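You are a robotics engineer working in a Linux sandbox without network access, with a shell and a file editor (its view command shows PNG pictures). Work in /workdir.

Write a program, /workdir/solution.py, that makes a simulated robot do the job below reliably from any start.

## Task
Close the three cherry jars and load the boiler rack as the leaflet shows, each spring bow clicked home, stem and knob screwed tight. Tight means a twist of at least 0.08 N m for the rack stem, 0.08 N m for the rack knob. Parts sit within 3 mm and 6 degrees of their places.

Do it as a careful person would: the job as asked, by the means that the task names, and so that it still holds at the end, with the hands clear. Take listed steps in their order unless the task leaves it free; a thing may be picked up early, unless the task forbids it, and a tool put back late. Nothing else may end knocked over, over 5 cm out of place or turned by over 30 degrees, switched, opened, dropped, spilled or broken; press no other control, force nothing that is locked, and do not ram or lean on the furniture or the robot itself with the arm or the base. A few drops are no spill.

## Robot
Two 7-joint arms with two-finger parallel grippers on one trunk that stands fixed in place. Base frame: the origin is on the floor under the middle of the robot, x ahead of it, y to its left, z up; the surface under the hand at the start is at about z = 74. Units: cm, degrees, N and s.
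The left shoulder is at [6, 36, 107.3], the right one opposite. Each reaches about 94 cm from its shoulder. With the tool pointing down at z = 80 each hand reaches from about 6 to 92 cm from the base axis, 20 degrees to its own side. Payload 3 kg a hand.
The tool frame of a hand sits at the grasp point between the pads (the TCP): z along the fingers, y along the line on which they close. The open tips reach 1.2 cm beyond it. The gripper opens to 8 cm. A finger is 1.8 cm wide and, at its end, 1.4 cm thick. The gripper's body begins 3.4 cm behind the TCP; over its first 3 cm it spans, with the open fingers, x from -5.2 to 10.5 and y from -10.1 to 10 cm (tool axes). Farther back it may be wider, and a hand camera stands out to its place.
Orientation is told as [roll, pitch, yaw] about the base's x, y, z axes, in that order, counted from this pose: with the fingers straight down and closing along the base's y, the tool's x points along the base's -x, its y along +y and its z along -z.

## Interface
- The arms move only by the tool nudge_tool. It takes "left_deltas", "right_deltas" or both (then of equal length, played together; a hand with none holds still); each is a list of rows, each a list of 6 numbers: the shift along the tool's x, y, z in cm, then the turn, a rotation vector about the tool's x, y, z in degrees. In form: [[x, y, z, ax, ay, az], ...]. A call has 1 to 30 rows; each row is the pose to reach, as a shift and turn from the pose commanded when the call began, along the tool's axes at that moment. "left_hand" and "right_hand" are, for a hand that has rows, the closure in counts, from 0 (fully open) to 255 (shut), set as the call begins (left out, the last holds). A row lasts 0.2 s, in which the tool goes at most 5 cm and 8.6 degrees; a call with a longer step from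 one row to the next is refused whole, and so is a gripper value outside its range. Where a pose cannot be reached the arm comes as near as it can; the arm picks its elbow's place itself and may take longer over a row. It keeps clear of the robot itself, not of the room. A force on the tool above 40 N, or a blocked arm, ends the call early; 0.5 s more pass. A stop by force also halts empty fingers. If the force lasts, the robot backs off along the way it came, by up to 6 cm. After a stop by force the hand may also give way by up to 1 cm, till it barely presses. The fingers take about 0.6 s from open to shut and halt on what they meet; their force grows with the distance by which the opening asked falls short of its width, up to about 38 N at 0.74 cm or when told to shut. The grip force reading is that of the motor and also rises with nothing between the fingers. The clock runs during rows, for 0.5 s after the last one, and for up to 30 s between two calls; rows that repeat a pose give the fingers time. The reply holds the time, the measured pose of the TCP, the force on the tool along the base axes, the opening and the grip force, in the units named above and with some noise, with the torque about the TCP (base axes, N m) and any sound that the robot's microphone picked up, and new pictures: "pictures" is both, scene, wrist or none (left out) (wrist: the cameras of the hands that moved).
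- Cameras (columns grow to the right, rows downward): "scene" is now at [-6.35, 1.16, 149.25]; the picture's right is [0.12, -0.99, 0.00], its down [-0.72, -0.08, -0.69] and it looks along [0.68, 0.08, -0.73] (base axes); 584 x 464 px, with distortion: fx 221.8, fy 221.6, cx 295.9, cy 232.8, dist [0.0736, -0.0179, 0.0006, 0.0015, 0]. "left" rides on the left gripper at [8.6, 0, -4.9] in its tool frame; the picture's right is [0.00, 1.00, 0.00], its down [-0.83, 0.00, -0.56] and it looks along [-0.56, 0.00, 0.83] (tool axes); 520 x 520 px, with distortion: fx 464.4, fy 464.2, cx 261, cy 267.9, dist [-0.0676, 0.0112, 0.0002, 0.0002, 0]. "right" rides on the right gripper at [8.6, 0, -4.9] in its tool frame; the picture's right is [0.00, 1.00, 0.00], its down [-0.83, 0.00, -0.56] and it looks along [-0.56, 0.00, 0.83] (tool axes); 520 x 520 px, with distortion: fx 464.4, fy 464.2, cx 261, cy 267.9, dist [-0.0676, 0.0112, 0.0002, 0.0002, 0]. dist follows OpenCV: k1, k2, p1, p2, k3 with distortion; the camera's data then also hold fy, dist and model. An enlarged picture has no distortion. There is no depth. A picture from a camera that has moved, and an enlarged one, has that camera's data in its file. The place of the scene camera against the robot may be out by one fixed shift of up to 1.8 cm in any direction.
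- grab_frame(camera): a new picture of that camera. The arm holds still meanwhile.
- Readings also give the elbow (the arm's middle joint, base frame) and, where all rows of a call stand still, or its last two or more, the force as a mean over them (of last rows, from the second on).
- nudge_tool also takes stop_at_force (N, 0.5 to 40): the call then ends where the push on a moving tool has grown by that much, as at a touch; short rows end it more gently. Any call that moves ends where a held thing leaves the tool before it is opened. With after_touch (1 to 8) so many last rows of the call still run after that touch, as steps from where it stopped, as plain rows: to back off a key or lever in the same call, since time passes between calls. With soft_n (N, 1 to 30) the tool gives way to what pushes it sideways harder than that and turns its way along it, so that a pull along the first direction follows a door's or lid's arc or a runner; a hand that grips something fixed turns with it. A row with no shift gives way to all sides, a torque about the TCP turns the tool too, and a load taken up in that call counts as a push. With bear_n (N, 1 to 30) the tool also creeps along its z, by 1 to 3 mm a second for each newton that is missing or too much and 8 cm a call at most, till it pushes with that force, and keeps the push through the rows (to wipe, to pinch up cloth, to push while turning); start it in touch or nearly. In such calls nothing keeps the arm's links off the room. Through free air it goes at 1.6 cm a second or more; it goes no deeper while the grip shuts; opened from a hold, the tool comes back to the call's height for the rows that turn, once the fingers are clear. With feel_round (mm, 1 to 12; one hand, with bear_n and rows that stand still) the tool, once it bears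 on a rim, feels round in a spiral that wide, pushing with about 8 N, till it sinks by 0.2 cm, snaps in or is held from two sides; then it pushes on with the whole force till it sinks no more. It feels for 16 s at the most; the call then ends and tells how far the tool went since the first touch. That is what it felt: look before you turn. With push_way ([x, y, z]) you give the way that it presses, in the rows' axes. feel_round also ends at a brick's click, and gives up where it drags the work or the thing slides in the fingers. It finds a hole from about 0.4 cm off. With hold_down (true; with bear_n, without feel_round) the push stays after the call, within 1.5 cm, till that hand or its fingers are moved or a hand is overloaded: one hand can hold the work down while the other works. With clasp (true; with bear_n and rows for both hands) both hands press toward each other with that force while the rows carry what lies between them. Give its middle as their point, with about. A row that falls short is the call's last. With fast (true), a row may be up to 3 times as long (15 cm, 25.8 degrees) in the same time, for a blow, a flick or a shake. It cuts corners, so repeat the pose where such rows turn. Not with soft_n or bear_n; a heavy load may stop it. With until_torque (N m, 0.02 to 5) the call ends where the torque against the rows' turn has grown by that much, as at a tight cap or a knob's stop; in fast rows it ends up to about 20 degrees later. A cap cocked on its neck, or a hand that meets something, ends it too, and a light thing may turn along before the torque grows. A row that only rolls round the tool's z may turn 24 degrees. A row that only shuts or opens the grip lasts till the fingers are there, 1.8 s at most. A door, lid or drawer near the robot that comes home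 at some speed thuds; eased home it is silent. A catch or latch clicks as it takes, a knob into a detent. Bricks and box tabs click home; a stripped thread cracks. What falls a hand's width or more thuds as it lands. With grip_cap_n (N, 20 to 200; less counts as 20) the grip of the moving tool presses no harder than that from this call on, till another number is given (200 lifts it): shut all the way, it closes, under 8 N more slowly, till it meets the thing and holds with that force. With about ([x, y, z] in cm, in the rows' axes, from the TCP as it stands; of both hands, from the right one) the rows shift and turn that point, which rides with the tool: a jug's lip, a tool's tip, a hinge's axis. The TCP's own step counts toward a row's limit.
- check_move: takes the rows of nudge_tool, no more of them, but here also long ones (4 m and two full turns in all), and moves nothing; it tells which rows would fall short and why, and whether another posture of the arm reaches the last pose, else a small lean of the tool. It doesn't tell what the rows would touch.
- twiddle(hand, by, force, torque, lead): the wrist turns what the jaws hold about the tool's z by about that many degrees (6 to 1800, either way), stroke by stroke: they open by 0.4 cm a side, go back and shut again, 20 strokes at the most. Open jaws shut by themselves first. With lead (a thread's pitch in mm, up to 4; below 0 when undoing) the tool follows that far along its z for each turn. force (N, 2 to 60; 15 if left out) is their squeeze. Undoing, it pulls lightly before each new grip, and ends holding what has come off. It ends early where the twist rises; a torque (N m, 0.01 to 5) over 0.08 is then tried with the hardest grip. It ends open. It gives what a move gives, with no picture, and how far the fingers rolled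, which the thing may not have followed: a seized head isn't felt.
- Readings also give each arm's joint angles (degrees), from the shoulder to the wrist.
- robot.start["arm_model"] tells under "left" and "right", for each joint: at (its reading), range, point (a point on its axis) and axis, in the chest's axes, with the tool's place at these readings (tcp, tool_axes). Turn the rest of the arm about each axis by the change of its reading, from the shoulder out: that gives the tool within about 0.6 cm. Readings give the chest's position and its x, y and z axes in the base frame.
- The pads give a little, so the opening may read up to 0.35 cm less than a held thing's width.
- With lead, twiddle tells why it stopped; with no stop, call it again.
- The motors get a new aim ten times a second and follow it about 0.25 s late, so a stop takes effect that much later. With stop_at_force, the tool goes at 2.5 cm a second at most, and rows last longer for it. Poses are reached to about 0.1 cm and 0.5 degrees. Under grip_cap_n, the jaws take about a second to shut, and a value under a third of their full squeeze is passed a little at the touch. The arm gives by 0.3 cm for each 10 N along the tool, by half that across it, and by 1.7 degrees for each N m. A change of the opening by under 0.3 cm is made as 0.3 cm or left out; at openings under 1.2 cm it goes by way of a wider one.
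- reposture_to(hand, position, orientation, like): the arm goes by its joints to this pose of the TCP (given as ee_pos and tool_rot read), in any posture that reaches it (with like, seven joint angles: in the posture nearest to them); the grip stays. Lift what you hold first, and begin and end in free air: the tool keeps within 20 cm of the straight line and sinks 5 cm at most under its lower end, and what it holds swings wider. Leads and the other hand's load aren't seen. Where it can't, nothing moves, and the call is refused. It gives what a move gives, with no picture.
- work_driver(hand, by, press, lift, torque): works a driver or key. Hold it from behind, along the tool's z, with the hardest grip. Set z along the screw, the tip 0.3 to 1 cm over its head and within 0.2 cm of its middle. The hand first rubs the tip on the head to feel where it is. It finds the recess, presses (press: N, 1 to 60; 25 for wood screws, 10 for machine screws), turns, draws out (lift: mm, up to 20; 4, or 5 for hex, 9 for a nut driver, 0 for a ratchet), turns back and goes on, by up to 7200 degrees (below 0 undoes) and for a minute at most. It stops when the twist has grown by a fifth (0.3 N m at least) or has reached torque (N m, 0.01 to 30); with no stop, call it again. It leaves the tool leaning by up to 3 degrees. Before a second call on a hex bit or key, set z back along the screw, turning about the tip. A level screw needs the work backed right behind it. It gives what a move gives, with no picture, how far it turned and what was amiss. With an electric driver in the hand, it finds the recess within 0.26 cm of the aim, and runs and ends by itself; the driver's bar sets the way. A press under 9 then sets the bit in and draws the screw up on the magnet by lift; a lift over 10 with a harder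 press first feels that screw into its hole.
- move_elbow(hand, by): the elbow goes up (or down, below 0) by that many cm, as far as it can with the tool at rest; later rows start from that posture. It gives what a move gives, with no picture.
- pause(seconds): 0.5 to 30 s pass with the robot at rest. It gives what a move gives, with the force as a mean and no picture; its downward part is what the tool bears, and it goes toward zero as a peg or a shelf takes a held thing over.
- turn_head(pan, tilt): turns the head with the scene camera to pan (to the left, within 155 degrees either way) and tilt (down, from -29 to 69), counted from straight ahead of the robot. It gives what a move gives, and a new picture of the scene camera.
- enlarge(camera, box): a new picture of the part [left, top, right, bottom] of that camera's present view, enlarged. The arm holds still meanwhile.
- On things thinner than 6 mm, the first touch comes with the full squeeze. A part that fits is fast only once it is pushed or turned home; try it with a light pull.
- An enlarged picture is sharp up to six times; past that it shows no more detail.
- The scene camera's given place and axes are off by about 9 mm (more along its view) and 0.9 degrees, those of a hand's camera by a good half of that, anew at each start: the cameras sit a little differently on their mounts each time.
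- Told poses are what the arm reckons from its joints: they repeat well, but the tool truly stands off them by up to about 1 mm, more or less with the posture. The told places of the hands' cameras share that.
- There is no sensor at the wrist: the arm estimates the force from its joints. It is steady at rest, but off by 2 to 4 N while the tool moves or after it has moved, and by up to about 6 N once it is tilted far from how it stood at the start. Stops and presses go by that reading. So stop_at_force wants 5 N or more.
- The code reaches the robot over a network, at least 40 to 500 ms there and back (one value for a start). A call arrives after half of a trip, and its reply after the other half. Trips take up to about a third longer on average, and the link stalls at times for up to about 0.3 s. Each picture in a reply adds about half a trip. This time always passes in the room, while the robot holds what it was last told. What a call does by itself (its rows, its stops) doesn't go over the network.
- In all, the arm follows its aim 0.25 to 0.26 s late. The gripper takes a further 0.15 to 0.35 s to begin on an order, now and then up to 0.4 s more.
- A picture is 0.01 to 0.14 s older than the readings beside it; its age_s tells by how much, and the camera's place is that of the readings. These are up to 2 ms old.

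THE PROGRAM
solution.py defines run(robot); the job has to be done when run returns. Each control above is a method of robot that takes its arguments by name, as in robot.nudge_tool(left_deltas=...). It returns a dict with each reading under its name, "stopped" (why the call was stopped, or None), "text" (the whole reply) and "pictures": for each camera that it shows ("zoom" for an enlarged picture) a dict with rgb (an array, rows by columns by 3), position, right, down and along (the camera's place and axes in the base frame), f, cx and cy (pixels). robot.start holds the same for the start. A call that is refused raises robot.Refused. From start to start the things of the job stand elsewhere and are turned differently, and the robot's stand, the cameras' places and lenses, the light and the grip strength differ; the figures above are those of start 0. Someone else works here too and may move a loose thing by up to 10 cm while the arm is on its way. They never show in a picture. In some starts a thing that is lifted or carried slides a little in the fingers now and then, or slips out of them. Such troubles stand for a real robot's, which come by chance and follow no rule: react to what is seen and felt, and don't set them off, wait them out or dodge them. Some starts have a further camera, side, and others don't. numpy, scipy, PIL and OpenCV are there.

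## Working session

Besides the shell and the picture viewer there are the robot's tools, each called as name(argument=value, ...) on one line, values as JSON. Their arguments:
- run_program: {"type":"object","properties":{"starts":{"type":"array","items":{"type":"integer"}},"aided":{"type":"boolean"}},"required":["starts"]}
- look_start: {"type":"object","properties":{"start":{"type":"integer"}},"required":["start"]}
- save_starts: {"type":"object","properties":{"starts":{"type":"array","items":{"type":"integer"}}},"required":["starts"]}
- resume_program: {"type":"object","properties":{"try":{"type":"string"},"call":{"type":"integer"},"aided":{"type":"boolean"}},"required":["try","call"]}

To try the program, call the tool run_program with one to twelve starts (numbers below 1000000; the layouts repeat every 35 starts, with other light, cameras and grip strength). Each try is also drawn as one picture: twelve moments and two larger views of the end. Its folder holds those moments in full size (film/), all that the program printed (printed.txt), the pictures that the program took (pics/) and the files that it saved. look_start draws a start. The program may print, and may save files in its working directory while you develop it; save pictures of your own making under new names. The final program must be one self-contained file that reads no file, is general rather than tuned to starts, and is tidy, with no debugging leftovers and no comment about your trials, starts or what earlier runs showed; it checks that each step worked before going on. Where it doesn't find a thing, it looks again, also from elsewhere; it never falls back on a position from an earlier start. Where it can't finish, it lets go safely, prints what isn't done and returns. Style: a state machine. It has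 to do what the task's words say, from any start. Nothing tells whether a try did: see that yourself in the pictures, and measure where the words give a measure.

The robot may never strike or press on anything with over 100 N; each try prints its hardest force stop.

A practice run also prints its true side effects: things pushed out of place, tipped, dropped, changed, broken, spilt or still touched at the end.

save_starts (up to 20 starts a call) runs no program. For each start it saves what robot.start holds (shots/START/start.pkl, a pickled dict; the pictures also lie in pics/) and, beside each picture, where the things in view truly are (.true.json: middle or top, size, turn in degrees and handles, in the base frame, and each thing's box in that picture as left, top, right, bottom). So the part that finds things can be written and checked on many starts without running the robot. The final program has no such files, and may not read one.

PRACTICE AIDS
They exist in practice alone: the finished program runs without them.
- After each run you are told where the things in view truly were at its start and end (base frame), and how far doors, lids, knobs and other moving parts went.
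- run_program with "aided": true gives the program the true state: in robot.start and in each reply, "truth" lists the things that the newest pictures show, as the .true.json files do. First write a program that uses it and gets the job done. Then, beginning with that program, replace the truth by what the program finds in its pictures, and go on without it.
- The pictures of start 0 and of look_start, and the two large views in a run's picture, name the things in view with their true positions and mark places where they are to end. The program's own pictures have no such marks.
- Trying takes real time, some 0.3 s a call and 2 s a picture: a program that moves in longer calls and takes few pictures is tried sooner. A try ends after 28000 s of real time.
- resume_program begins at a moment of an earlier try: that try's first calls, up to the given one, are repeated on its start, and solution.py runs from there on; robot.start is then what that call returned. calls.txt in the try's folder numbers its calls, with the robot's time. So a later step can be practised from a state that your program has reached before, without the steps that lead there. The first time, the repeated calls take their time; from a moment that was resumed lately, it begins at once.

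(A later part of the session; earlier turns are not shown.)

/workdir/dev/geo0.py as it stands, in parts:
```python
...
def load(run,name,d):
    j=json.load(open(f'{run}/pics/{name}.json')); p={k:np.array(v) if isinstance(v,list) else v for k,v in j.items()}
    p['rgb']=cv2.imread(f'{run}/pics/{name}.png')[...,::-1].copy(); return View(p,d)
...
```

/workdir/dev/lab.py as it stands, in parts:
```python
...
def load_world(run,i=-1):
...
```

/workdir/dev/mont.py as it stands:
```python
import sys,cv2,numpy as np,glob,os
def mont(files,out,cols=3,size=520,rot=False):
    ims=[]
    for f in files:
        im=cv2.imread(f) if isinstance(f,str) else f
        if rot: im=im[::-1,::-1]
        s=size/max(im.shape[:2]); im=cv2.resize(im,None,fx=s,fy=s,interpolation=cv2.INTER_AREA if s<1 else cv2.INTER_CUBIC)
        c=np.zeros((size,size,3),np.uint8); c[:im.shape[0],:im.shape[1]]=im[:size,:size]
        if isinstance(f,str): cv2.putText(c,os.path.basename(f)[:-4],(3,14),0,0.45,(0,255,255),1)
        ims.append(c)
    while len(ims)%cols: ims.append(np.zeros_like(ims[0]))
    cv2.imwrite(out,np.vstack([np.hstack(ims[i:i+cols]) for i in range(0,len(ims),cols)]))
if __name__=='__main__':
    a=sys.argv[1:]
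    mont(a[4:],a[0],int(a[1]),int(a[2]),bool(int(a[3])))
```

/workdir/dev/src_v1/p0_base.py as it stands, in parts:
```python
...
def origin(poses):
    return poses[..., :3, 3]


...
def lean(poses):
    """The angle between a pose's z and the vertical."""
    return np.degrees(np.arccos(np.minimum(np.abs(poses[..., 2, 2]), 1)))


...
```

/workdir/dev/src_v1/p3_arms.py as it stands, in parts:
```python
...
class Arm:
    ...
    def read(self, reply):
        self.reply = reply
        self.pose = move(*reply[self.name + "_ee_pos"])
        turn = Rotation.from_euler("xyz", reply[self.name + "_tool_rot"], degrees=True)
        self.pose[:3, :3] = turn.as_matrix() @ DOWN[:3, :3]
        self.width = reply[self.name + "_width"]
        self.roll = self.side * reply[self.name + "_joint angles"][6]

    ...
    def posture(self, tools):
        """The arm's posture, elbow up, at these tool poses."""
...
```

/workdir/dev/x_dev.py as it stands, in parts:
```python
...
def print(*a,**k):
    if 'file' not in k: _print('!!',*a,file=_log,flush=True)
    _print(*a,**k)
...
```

```bash
cd /workdir; cat > /tmp/a.py <<'E'
exec(open('/workdir/dev/lab.py').read())
C=pickle.load(open('runs/031_start36/calls.pkl','rb')); W,arms=load_world('031_start36')
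print(C['start']['arm_model']['left']['range'],C['start']['arm_model']['right']['range'])
last={}
for n,k,st,r in C['calls']:
    for a in arms:
        q=np.array(r[a.name+'_joint angles'])
        if a.name in last and norm(q-last[a.name])<3: continue
        last[a.name]=q; a.read(r); p=a.posture(a.pose)
        print(n,k[:6],st[:6],a.name[0],np.round(origin(a.pose)).astype(int),'lean %2.0f'%lean(a.pose),np.round(q).astype(int),'roll err %.0f'%(p.roll+a.mid_roll-a.roll),'sag %.1f'%(p.elbow[2]-r[a.name+'_elbow'][2]))
E
python3 /tmp/a.py
```

```text
[[-164.0, 164.0], [-99.0, 99.0], [-164.0, 164.0], [6.0, 174.0], [-164.0, 164.0], [-33.0, 179.0], [-209.0, 119.0]] [[-164.0, 164.0], [-99.0, 99.0], [-164.0, 164.0], [6.0, 174.0], [-164.0, 164.0], [-33.0, 179.0], [-209.0, 119.0]]
1 nudge_ survey l [ 28  72 114] lean  0 [-20 -30 -32 133 -16  74  14] roll err -14 sag 1.2
1 nudge_ survey r [ 47 -33 104] lean  0 [  0 -22   4 146   2  56   2] roll err -1 sag 0.1
2 nudge_ survey r [ 28 -72 114] lean  0 [-31 -27 -23 133 -11  73  10] roll err 10 sag 0.6
10 nudge_ anchor l [ 53   7 109] lean 15 [ 24   9   7 102   3  83  15] roll err -1 sag 0.1
12 nudge_ search l [ 28  72 114] lean  0 [-21 -30 -32 133 -16  74  14] roll err -14 sag 1.3
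13 nudge_ search r [ 42 -43 105] lean 30 [-10 -12  -5 132   6  88  14] roll err 1 sag 0.1
15 nudge_ search r [ 42 -13 105] lean 30 [ 12  -2  16 121   7  90  12] roll err -0 sag 0.1
17 nudge_ search r [ 42  15 105] lean 30 [ 37  40  26  64  -9 108  17] roll err 8 sag 0.5
19 nudge_ search r [ 28 -72 114] lean  0 [-35 -27 -20 134  -9  72   8] roll err 8 sag 0.5
20 nudge_ search l [ 42  43 105] lean 30 [  1 -12 -15 132   5  88  15] roll err -3 sag 0.1
22 nudge_ search l [ 28  72 114] lean  0 [-21 -30 -32 133 -15  74  13] roll err -14 sag 1.2
23 nudge_ search r [ 64 -43 105] lean 30 [ -8  28   0  80   4 102   7] roll err -0 sag -0.1
25 nudge_ search r [ 64 -13 105] lean 30 [ 14  38  11  64  -2 108   8] roll err 3 sag 0.0
27 nudge_ search r [ 63  12 105] lean 30 [26 38 10 70 25 72 87] roll err 3 sag 0.6
29 nudge_ search r [ 28 -72 114] lean  0 [-28 -28 -26 133 -12  73  11] roll err 11 sag 0.8
30 nudge_ search l [ 64  43 105] lean 30 [  2  27 -16  83  15 100  15] roll err 4 sag 0.1
32 nudge_ search l [ 28  72 114] lean  0 [-20 -30 -32 133 -16  74  14] roll err -14 sag 1.3
33 nudge_ search r [ 63 -63 109] lean 18 [ -5  10 -17 107 -16  56 -64] roll err -2 sag 0.3
34 nudge_ search r [ 83 -40 105] lean 30 [   4   35   -4   77  -29   57 -104] roll err -1 sag 0.6
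36 nudge_ search r [ 82 -13 105] lean 30 [  17   38    6   73  -34   54 -113] roll err 1 sag 0.7
38 nudge_ calibr r [ 61 -59 110] lean 14 [ -7   3 -13 114 -12  55 -54] roll err -1 sag 0.1
39 nudge_ calibr r [ 28 -72 114] lean  0 [-28 -28 -25 133 -12  73  10] roll err 11 sag 0.8
40 nudge_ calibr l [ 54  56 107] lean  6 [ 12  -9 -33 130  -8  52 -64] roll err -5 sag 0.2
41 nudge_ calibr l [66 22 99] lean 13 [  30   12  -16  120    1   36 -141] roll err 4 sag 0.2
42 nudge_ calibr l [64  6 96] lean 15 [  34   19   -7  115   -1   31 -166] roll err 3 sag 0.2
44 nudge_ calibr l [63  7 85] lean  0 [  40   32  -14  108   11   42 -115] roll err 7 sag 0.4
46 nudge_ calibr l [60  5 94] lean 30 [ 68  25 -34 114 -24  43 -81] roll err 11 sag 1.5
48 nudge_ calibr l [61  7 86] lean  0 [ 54  33 -28 110  23  42 -32] roll err 15 sag 1.2
50 nudge_ calibr l [55  7 94] lean  0 [ 72  19 -43 121  18  46  18] roll err 12 sag 0.9
52 nudge_ calibr l [62  8 86] lean 15 [ 61  38 -41 108  52  52  65] roll err 16 sag 2.7
54 nudge_ calibr l [ 28  72 114] lean  0 [ 10 -47 -52 131 -36  83  31] roll err -31 sag 6.9
55 nudge_ calibr r [ 57 -54 107] lean  6 [  1  -4 -20 125  -3  53 -68] roll err 1 sag 0.1
56 nudge_ calibr r [ 69 -14  99] lean 12 [  18   19    1  108   -4   41 -137] roll err 0 sag 0.2
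57 nudge_ calibr r [63  8 96] lean 15 [  25   31   14   97  -14   38 -163] roll err 7 sag 0.5
59 nudge_ calibr r [62  6 86] lean  0 [  34   42    3   89   -3   49 -111] roll err 2 sag 0.3
61 nudge_ calibr r [59  9 94] lean 30 [ 58  36 -15  90 -25  58 -74] roll err -5 sag 0.8
63 nudge_ calibr r [60  5 85] lean 10 [ 44  36  -8 104  16  32 -35] roll err -5 sag 0.5
65 nudge_ calibr r [55  5 94] lean  0 [ 59  26 -21 105  12  51  18] roll err -7 sag 0.4
67 nudge_ calibr r [62  6 86] lean 15 [ 53  43 -23  90  39  55  71] roll err -10 sag 1.3
69 nudge_ review r [ 53 -35  99] lean 15 [ 45  -9 -48 138  11  49  80] roll err 6 sag 0.4
71 nudge_ review r [ 54 -17 102] lean 15 [ 54  -2 -36 129  18  52  82] roll err 1 sag 0.2
73 nudge_ review r [ 79 -12  98] lean  0 [ 35  51 -29  60  23  74  54] roll err -9 sag 1.1
75 nudge_ review r [ 75   0 108] lean 10 [ 38  41 -19  61  14  70  -9] roll err -5 sag 0.5
77 nudge_ review r [ 28 -72 114] lean  0 [ -5 -36 -43 133 -25  77  22] roll err 22 sag 3.2
78 move_e review l [ 28  72 114] lean  0 [-30 -27 -24 133 -11  72  10] roll err -10 sag 0.7
79 nudge_ review l [ 71  21 104] lean 15 [ 8 31  4 78  8 82 39] roll err -1 sag 0.1
81 nudge_ review l [ 54  36 103] lean 15 [ -1  -3  -2 128  11  67  36] roll err -0 sag 0.1
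```

```bash
cd /workdir; wc -l dev/src/*; ls runs | tail
```

```text
   90 dev/src/p0_base.py
  237 dev/src/p1_shapes.py
  324 dev/src/p2_vision.py
  178 dev/src/p3_arms.py
  195 dev/src/p4_world.py
  197 dev/src/p5_plan.py
  379 dev/src/p6_job.py
 1600 total
032_start45
032_start46
032_start47
032_start48
032_start49
032_start50
032_start51
032_start52
032_start53
032_start54
```

```bash
cd /workdir; cat dev/src/p0_base.py dev/src/p1_shapes.py
```

```text
"""Close three cherry jars and load the boiler rack with a two-armed robot.

Lengths are in cm, angles in degrees, and poses are 4x4 matrices in the base frame. Things are
found by fitting the edges of their solid models to the pictures; `Job` is the state machine.
"""
from collections import namedtuple

import cv2
import numpy as np
from numpy.linalg import inv, norm
from scipy.optimize import least_squares
from scipy.spatial import cKDTree
from scipy.spatial.transform import Rotation


class Snag(Exception):
    """A step did not work out as planned."""


# ------------------------------------------------------------------------------------------------
# Poses. All helpers also take stacks of values.
# ------------------------------------------------------------------------------------------------

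def motion(steps):
    """The pose for a shift and a rotation vector, [x, y, z, ax, ay, az]."""
    steps = np.asarray(steps, float)
    flat = steps.reshape(-1, 6)
    poses = np.tile(np.eye(4), (len(flat), 1, 1))
    poses[:, :3, :3] = Rotation.from_rotvec(flat[:, 3:], degrees=True).as_matrix()
    poses[:, :3, 3] = flat[:, :3]
    return poses.reshape(steps.shape[:-1] + (4, 4))


def steps_of(poses):
    """The inverse of `motion`."""
    turns = Rotation.from_matrix(poses[..., :3, :3].reshape(-1, 3, 3)).as_rotvec(degrees=True)
    return np.concatenate([origin(poses), turns.reshape(poses.shape[:-2] + (3,))], -1)


def move(x=0, y=0, z=0, ax=0, ay=0, az=0):
    return motion(np.stack(np.broadcast_arrays(x, y, z, ax, ay, az), -1))


def origin(poses):
    return poses[..., :3, 3]


def heading(poses):
    return np.degrees(np.arctan2(poses[..., 1, 0], poses[..., 0, 0]))


def lean(poses):
    """The angle between a pose's z and the vertical."""
    return np.degrees(np.arccos(np.minimum(np.abs(poses[..., 2, 2]), 1)))


def rotate(poses, vectors):
    return vectors @ np.swapaxes(poses[..., :3, :3], -1, -2)


def place(poses, points):
    """Points (n, 3), given in the frame of each pose, in the base frame."""
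    return rotate(poses, np.atleast_2d(points)) + origin(poses)[..., None, :]


def apart(a, b):
    """The level distance between two poses."""
    return norm(origin(a - b)[..., :2], axis=-1)


def dot(a, b):
    return (a * b).sum(-1)


def unit(vectors):
    return vectors / (norm(vectors, axis=-1, keepdims=True) + 1e-12)


def wrap(angle):
    return (angle + 180) % 360 - 180


def grid(*axes):
    """All combinations of the values on the axes, one to a row."""
    return np.stack(np.meshgrid(*axes, indexing="ij"), -1).reshape(-1, len(axes))


UP = np.array([0.0, 0.0, 1.0])
DOWN = move(ay=180)  # the tool with its fingers straight down
TABLE_Z = 74.0


# ------------------------------------------------------------------------------------------------
# Solid models
# ------------------------------------------------------------------------------------------------

def along(start, end, spacing):
    """Points spread over a line, and its direction at each."""
    count = int(norm(np.subtract(end, start)) / spacing) + 1
    points = np.linspace(start, end, 2 * count + 1)[1::2]
    return points, np.tile(unit(np.subtract(end, start)), (count, 1))


def around(radius, z, spacing):
    """Points spread over a circle about z, and its direction at each."""
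    angles = np.linspace(0, 2 * np.pi, int(2 * np.pi * radius / spacing) + 4, endpoint=False)
    cos, sin = np.cos(angles), np.sin(angles)
    return (np.column_stack([radius * cos, radius * sin, z + 0 * cos]),
            np.column_stack([-sin, cos, 0 * cos]))


class Solid:
    """A body made from a flat, closed outline."""

    def __init__(self, outline, pose):
        self.outline, self.pose = np.array(outline, float), pose
        self.sides = list(zip(self.outline, np.roll(self.outline, -1, axis=0)))
        self.corner = self.outline.min(0) - 0.1
        self.cell = max(0.02, np.ptp(self.outline, axis=0).max() / 600)
        corners = np.round((self.outline - self.corner) / self.cell).astype(np.int32)
        raster = cv2.fillPoly(np.zeros(corners.max(0)[::-1] + 6, np.uint8), [corners], 1)
        self.raster = cv2.erode(raster, np.ones((5, 5))) > 0

    def encloses(self, u, v):
        rows, columns = self.raster.shape
        return self.raster[((v - self.corner[1]) / self.cell + 0.5).clip(0, rows - 1).astype(int),
                           ((u - self.corner[0]) / self.cell + 0.5).clip(0, columns - 1).astype(int)]


class Turned(Solid):
    """An outline of (radius, z) turned about z."""

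    def __init__(self, outline, pose=np.eye(4)):
        super().__init__(outline, pose)

    def contains(self, points):
        return self.encloses(np.hypot(points[..., 0], points[..., 1]) + 0.05, points[..., 2])

    def rim(self, index, eye, spacing):
        return around(*self.outline[index], spacing)

    def edges(self, eye, spacing):
        lines = [self.rim(index, eye, spacing) for index in np.flatnonzero(self.outline[:, 0])]
        for (r0, z0), (r1, z1) in self.sides:
            if r0 and r1 and z0 != z1:
                cosine = (r0 + (r1 - r0) * (eye[2] - z0) / (z1 - z0)) / (norm(eye[:2]) + 1e-9)
                for side in (-1, 1) if abs(cosine) < 1 else ():
                    angle = np.arctan2(eye[1], eye[0]) + side * np.arccos(cosine)
                    out = np.array([np.cos(angle), np.sin(angle), 0])
                    lines.append(along(r0 * out + z0 * UP, r1 * out + z1 * UP, spacing))
        return lines

    def skin(self, spacing):
        rims = [along(a, b, spacing)[0] for a, b in self.sides if a[0] or b[0]] + [self.outline]
        return np.vstack([around(radius, z, spacing)[0] for radius, z in np.vstack(rims)])


class Glass(Turned):
    """A turned body that hides nothing, and shows an edge only where its wall curves out of sight."""

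    def contains(self, points):
        return np.zeros(points.shape[:-1], bool)

    def rim(self, index, eye, spacing):
        points, ways = super().rim(index, eye, spacing)
        facing = [dot(np.cross(ways, UP) * (b - a)[1] - UP * (b - a)[0], eye - points) > 0
                  for a, b in (self.sides[index - 1], self.sides[index])]
        return points[facing[0] != facing[1]], ways[facing[0] != facing[1]]


class Drawn(Solid):
    """An outline of (x, y) drawn out between two levels of z."""

    def __init__(self, outline, levels, pose=np.eye(4)):
        super().__init__(outline, pose)
        self.levels = levels

    def contains(self, points):
        between = (points[..., 2] > self.levels[0] + 0.03) & (points[..., 2] < self.levels[1] - 0.03)
        return between & self.encloses(points[..., 0], points[..., 1])

    def edges(self, eye, spacing):
        low, high = self.levels
        return ([along([*a, z], [*b, z], spacing) for a, b in self.sides for z in self.levels]
                + [along([*a, low], [*a, high], spacing) for a in self.outline])

    def skin(self, spacing):
        face = grid(*[np.arange(low, high, spacing) for low, high
                      in zip(self.outline.min(0), self.outline.max(0))])
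        rim = np.vstack([along(a, b, spacing)[0] for a, b in self.sides] + [self.outline])
        flat = np.vstack([rim, face[self.encloses(*face.T)]])
        levels = np.linspace(*self.levels, int(np.ptp(self.levels) / spacing) + 2)
        return np.vstack([np.insert(flat, 2, z, axis=1) for z in levels])


def block(x, y, z, pose=np.eye(4)):
    return Drawn([(x[0], y[0]), (x[1], y[0]), (x[1], y[1]), (x[0], y[1])], z, pose)


def rod(radius, low, high, pose=np.eye(4)):
    return Turned([(0, low), (radius, low), (radius, high), (0, high)], pose)


def strip(half_line, thickness):
    """The outline of a bent strip, from one half of its symmetric centre line."""
    line = np.vstack([np.flip(half_line, 0) * [-1, 1], half_line])
    ways = unit(np.diff(line, axis=0))
    ways = unit(np.vstack([ways[0], ways[:-1] + ways[1:], ways[-1]]))
    offsets = ways[:, ::-1] * [-1, 1] * thickness / 2
    return np.vstack([line + offsets, (line - offsets)[::-1]])


class Shape:
    """A kind of thing: its solids, its turn of symmetry, and points where it shows each colour."""

    def __init__(self, name, solids, period=0, **spots):
        self.name, self.solids, self.period, self.spots = name, solids, period, spots
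        self.skin = np.vstack([place(solid.pose, solid.skin(0.8)) for solid in solids])
        self.low, self.high = self.skin.min(0), self.skin.max(0)
        self.radius = norm(self.skin[:, :2], axis=1).max()

    def hides(self, points, eye):
        """Which points this shape hides from the eye, all in the shape's frame."""
        ways = unit(eye - points) + 1e-9
        walls = (np.array([self.low, self.high])[:, None] - points) / ways
        enter = walls.min(0).max(1).clip(0.06)
        leave = np.minimum(walls.max(0).min(1), norm(eye - points, axis=1))
        hidden, crossing = np.zeros(len(points), bool), enter < leave
        if not crossing.any():
            return hidden
        depths = enter[:, None] + (leave - enter)[:, None] * np.linspace(0, 1, 36) ** 1.6
        probes = (points[:, None] + depths[..., None] * ways[:, None])[crossing].reshape(-1, 3)
        for solid in self.solids:
            hidden[crossing] |= solid.contains(place(inv(solid.pose), probes)).reshape(-1, 36).any(1)
        return hidden

    def edges(self, eye, spacing):
        """Points on the edges that the eye sees, and their directions, in the shape's frame."""
        points, ways = [], []
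        for solid in self.solids:
            for line, way in solid.edges(place(inv(solid.pose), eye)[0], spacing):
                points.append(place(solid.pose, line))
                ways.append(rotate(solid.pose, way))
        points, ways = np.vstack(points), np.vstack(ways)
        seen = ~self.hides(points, eye)
        return points[seen], ways[seen]


def circles(*rings):
    """Nine points on each circle, given as (radius, z)."""
    return np.vstack([around(radius, z, radius * 1.2)[0] for radius, z in rings])


# The rack's x points to the thermometer's socket; a collar's x points outward.
COLLARS = move(az=[60, 180, -60]) @ move(5.6, 0, 1.2)
SOCKET = move(7.3, 0, 1.2)
RACK = Shape("rack", [
    rod(9.2, 0, 1.2), rod(1.1, 1.2, 1.8),
    Turned([(0, 1.8), (0.4, 1.8), (0.4, 3.05), (0.3, 3.2), (0, 3.2)]),
    Turned([(1.05, 0), (1.05, 3.5), (0.825, 3.5), (0.675, 3.35), (0.675, 0)], SOCKET),
    *[Turned([(3.05, 0), (3.05, 1.6), (2.83, 1.6), (2.68, 1.45), (2.68, 0)], collar)
      for collar in COLLARS]],
    period=360, grey=circles((8.3, 1.2), (4, 1.2)))
JAR = Shape("jar", [
    Glass([(0, 0), (2.32, 0), (2.51, 0.2), (2.71, 6.5), (2.9, 6.73), (2.9, 7.4), (2.14, 7.4),
           (2.14, 8.08), (2.02, 8.2), (1.83, 8.2), (1.83, 7.4), (2.38, 6.5), (0, 6.5)]),
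    Turned([(0, 0.53), (2.22, 0.53), (2.32, 6.1), (0, 6.1)])],
    red=circles((1.5, 5.5), (1.5, 3.5)))
RING = Shape("ring", [
    Turned([(2.22, 0), (2.9, 0), (2.9, 0.25), (2.22, 0.25)]),
    block((2.7, 3.9), (-0.6, 0.6), (0, 0.25))],
    period=360, orange=np.vstack([circles((2.55, 0.25)), grid([3.2, 3.6], [-0.3, 0.3], [0.25])]))
LID = Shape("lid", [
    Glass([(2.35, 0), (2.9, 0), (2.9, 1.05), (2.75, 1.2), (0, 1.2), (0, 0.63), (2.22, 0.63),
           (2.22, 0.13)])],
    green=circles((0.8, 0.6), (2, 0.6)))
# A bow's origin is the middle of the flat that presses on the lid; its feet point down.
BOW_LINE = np.array([(0.89, 0), (2.0, 1.1), (2.89, 1.0), (3.35, 0.11), (3.25, -1.79),
                     (3.07, -2.46), (3.41, -2.98)])
BOW = Shape("bow", [Drawn(strip(BOW_LINE, 0.16), (-0.59, 0.59), move(ax=90))], period=180,
            dark=np.array([(side * x, 0, z) for x, z in BOW_LINE[:6] for side in (-1, 1)]),
            wood=np.vstack([grid([-5, 5], [0], [-2, 1]), grid([-1, 1], [0], [-2.5, 2.8])]))
STEM = Shape("stem", [
    Turned([(0, 0), (0.95, 0), (0.95, 1.6), (0.75, 1.7), (0.75, 13), (0.4, 13), (0.4, 14.05),
            (0.3, 14.2), (0, 14.2)])],
    dull=grid([0], [0], np.arange(0.5, 13)))
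KNOB = Shape("knob", [
    Turned([(0, 0), (1, 0), (1, 1.5), (1.9, 2), (1.98, 3.3), (1.2, 4.2), (0, 4.2)])],
    red=circles((1.3, 3.2)))
THERMOMETER = Shape("thermometer", [
    Turned([(0, 0), (0.61, 0), (0.61, 15), (0.75, 15), (0.75, 16.2), (0.55, 16.4), (0, 16.4)])],
    blue=grid([0], [0], [15.2, 15.6, 16]), white=grid([0], [0], np.arange(4.0, 14)))

# Fixtures, with the places of the parts on them.
RING_STANDS = move(4.25, [-8.5, 0, 8.5], 2.4)
LID_STANDS = move(-4.25, [-8.5, 0, 8.5], 2.4)
TRAY = Shape("tray", [
    block((-7.75, 7.75), (-12.4, 12.4), (0, 1.2)),
    *[Turned([(0, -1.2), (radius, -1.2), (radius, 0), (2.13, 0), (2.13, 0.25), (1.98, 0.4),
              (0, 0.4)], stand)
      for radius, stands in ((2.4, RING_STANDS), (2.55, LID_STANDS)) for stand in stands]],
    period=360)
PEGS = move([-7, 0, 7], 0, 2)
HOLDER = Shape("holder", [
    block((-9.95, 9.95), (-2.95, 2.95), (0, 2)), rod(0.3, 0, 1.2, PEGS[0]),
    rod(0.3, 0, 1.2, PEGS[1]), Turned([(1.2, 0), (1.2, 2.5), (0.7, 2.5), (0.7, 0)], PEGS[2])],
    period=360)
SADDLES = move([-4.8, 0, 4.8], 0, 3.63, az=90)
STAND = Shape("bow stand", [block((-7.5, 7.5), (-2.7, 2.7), (0, 3.5))], period=180,
              pale=grid(np.arange(-6.5, 7, 2.6), [-1.3, 1.3], [3.5]))
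PAGE = move(ay=20)
LEAFLET = Shape("leaflet", [block((0, 0.1), (-21, 21), (0, 28.2), PAGE)], period=60,
                white=place(PAGE, np.vstack([grid([0], np.linspace(-19, 19, 12), [1.5]),
                                             grid([0], [-19.5, 19.5], [3, 5, 7, 9])])),
                dim=place(PAGE, np.vstack([grid([0], np.linspace(-19, 19, 12), [-2]),
                                           grid([0], [-23, 23], [1, 3, 5, 7, 9, 11])])))
BOWL = Shape("bowl", [Turned([(0, 0), (3.6, 0), (6.5, 3), (8.3, 7), (0, 7)])],
             cream=circles((3, 7), (7, 7)))

# The hand in the tool's frame, as low and high corners; a finger counts from its pad.
FINGER_BOXES = np.array([[(-0.9, 0, -1.2), (0.9, 1.4, 1.2)], [(-1.05, 0, -3.4), (1.05, 2.7, -1.2)]])
HAND_BOXES = np.array([
    [(-2.3, -10.1, -10.5), (2.3, 10.1, -3.4)], [(-5.2, -1.8, -8.3), (0, 1.8, -4.2)],
    [(0, -1, -10.5), (7, 1, -5)], [(6.5, -1.6, -7.5), (10.5, 1.6, -3.2)],
    [(-3, -9, -15.5), (3, 9, -10.5)]])
WRIST_RADIUS, WRIST_START = 5.7, -10.5
FINGER = Shape("finger", [block(*corners.T) for corners in FINGER_BOXES])
```

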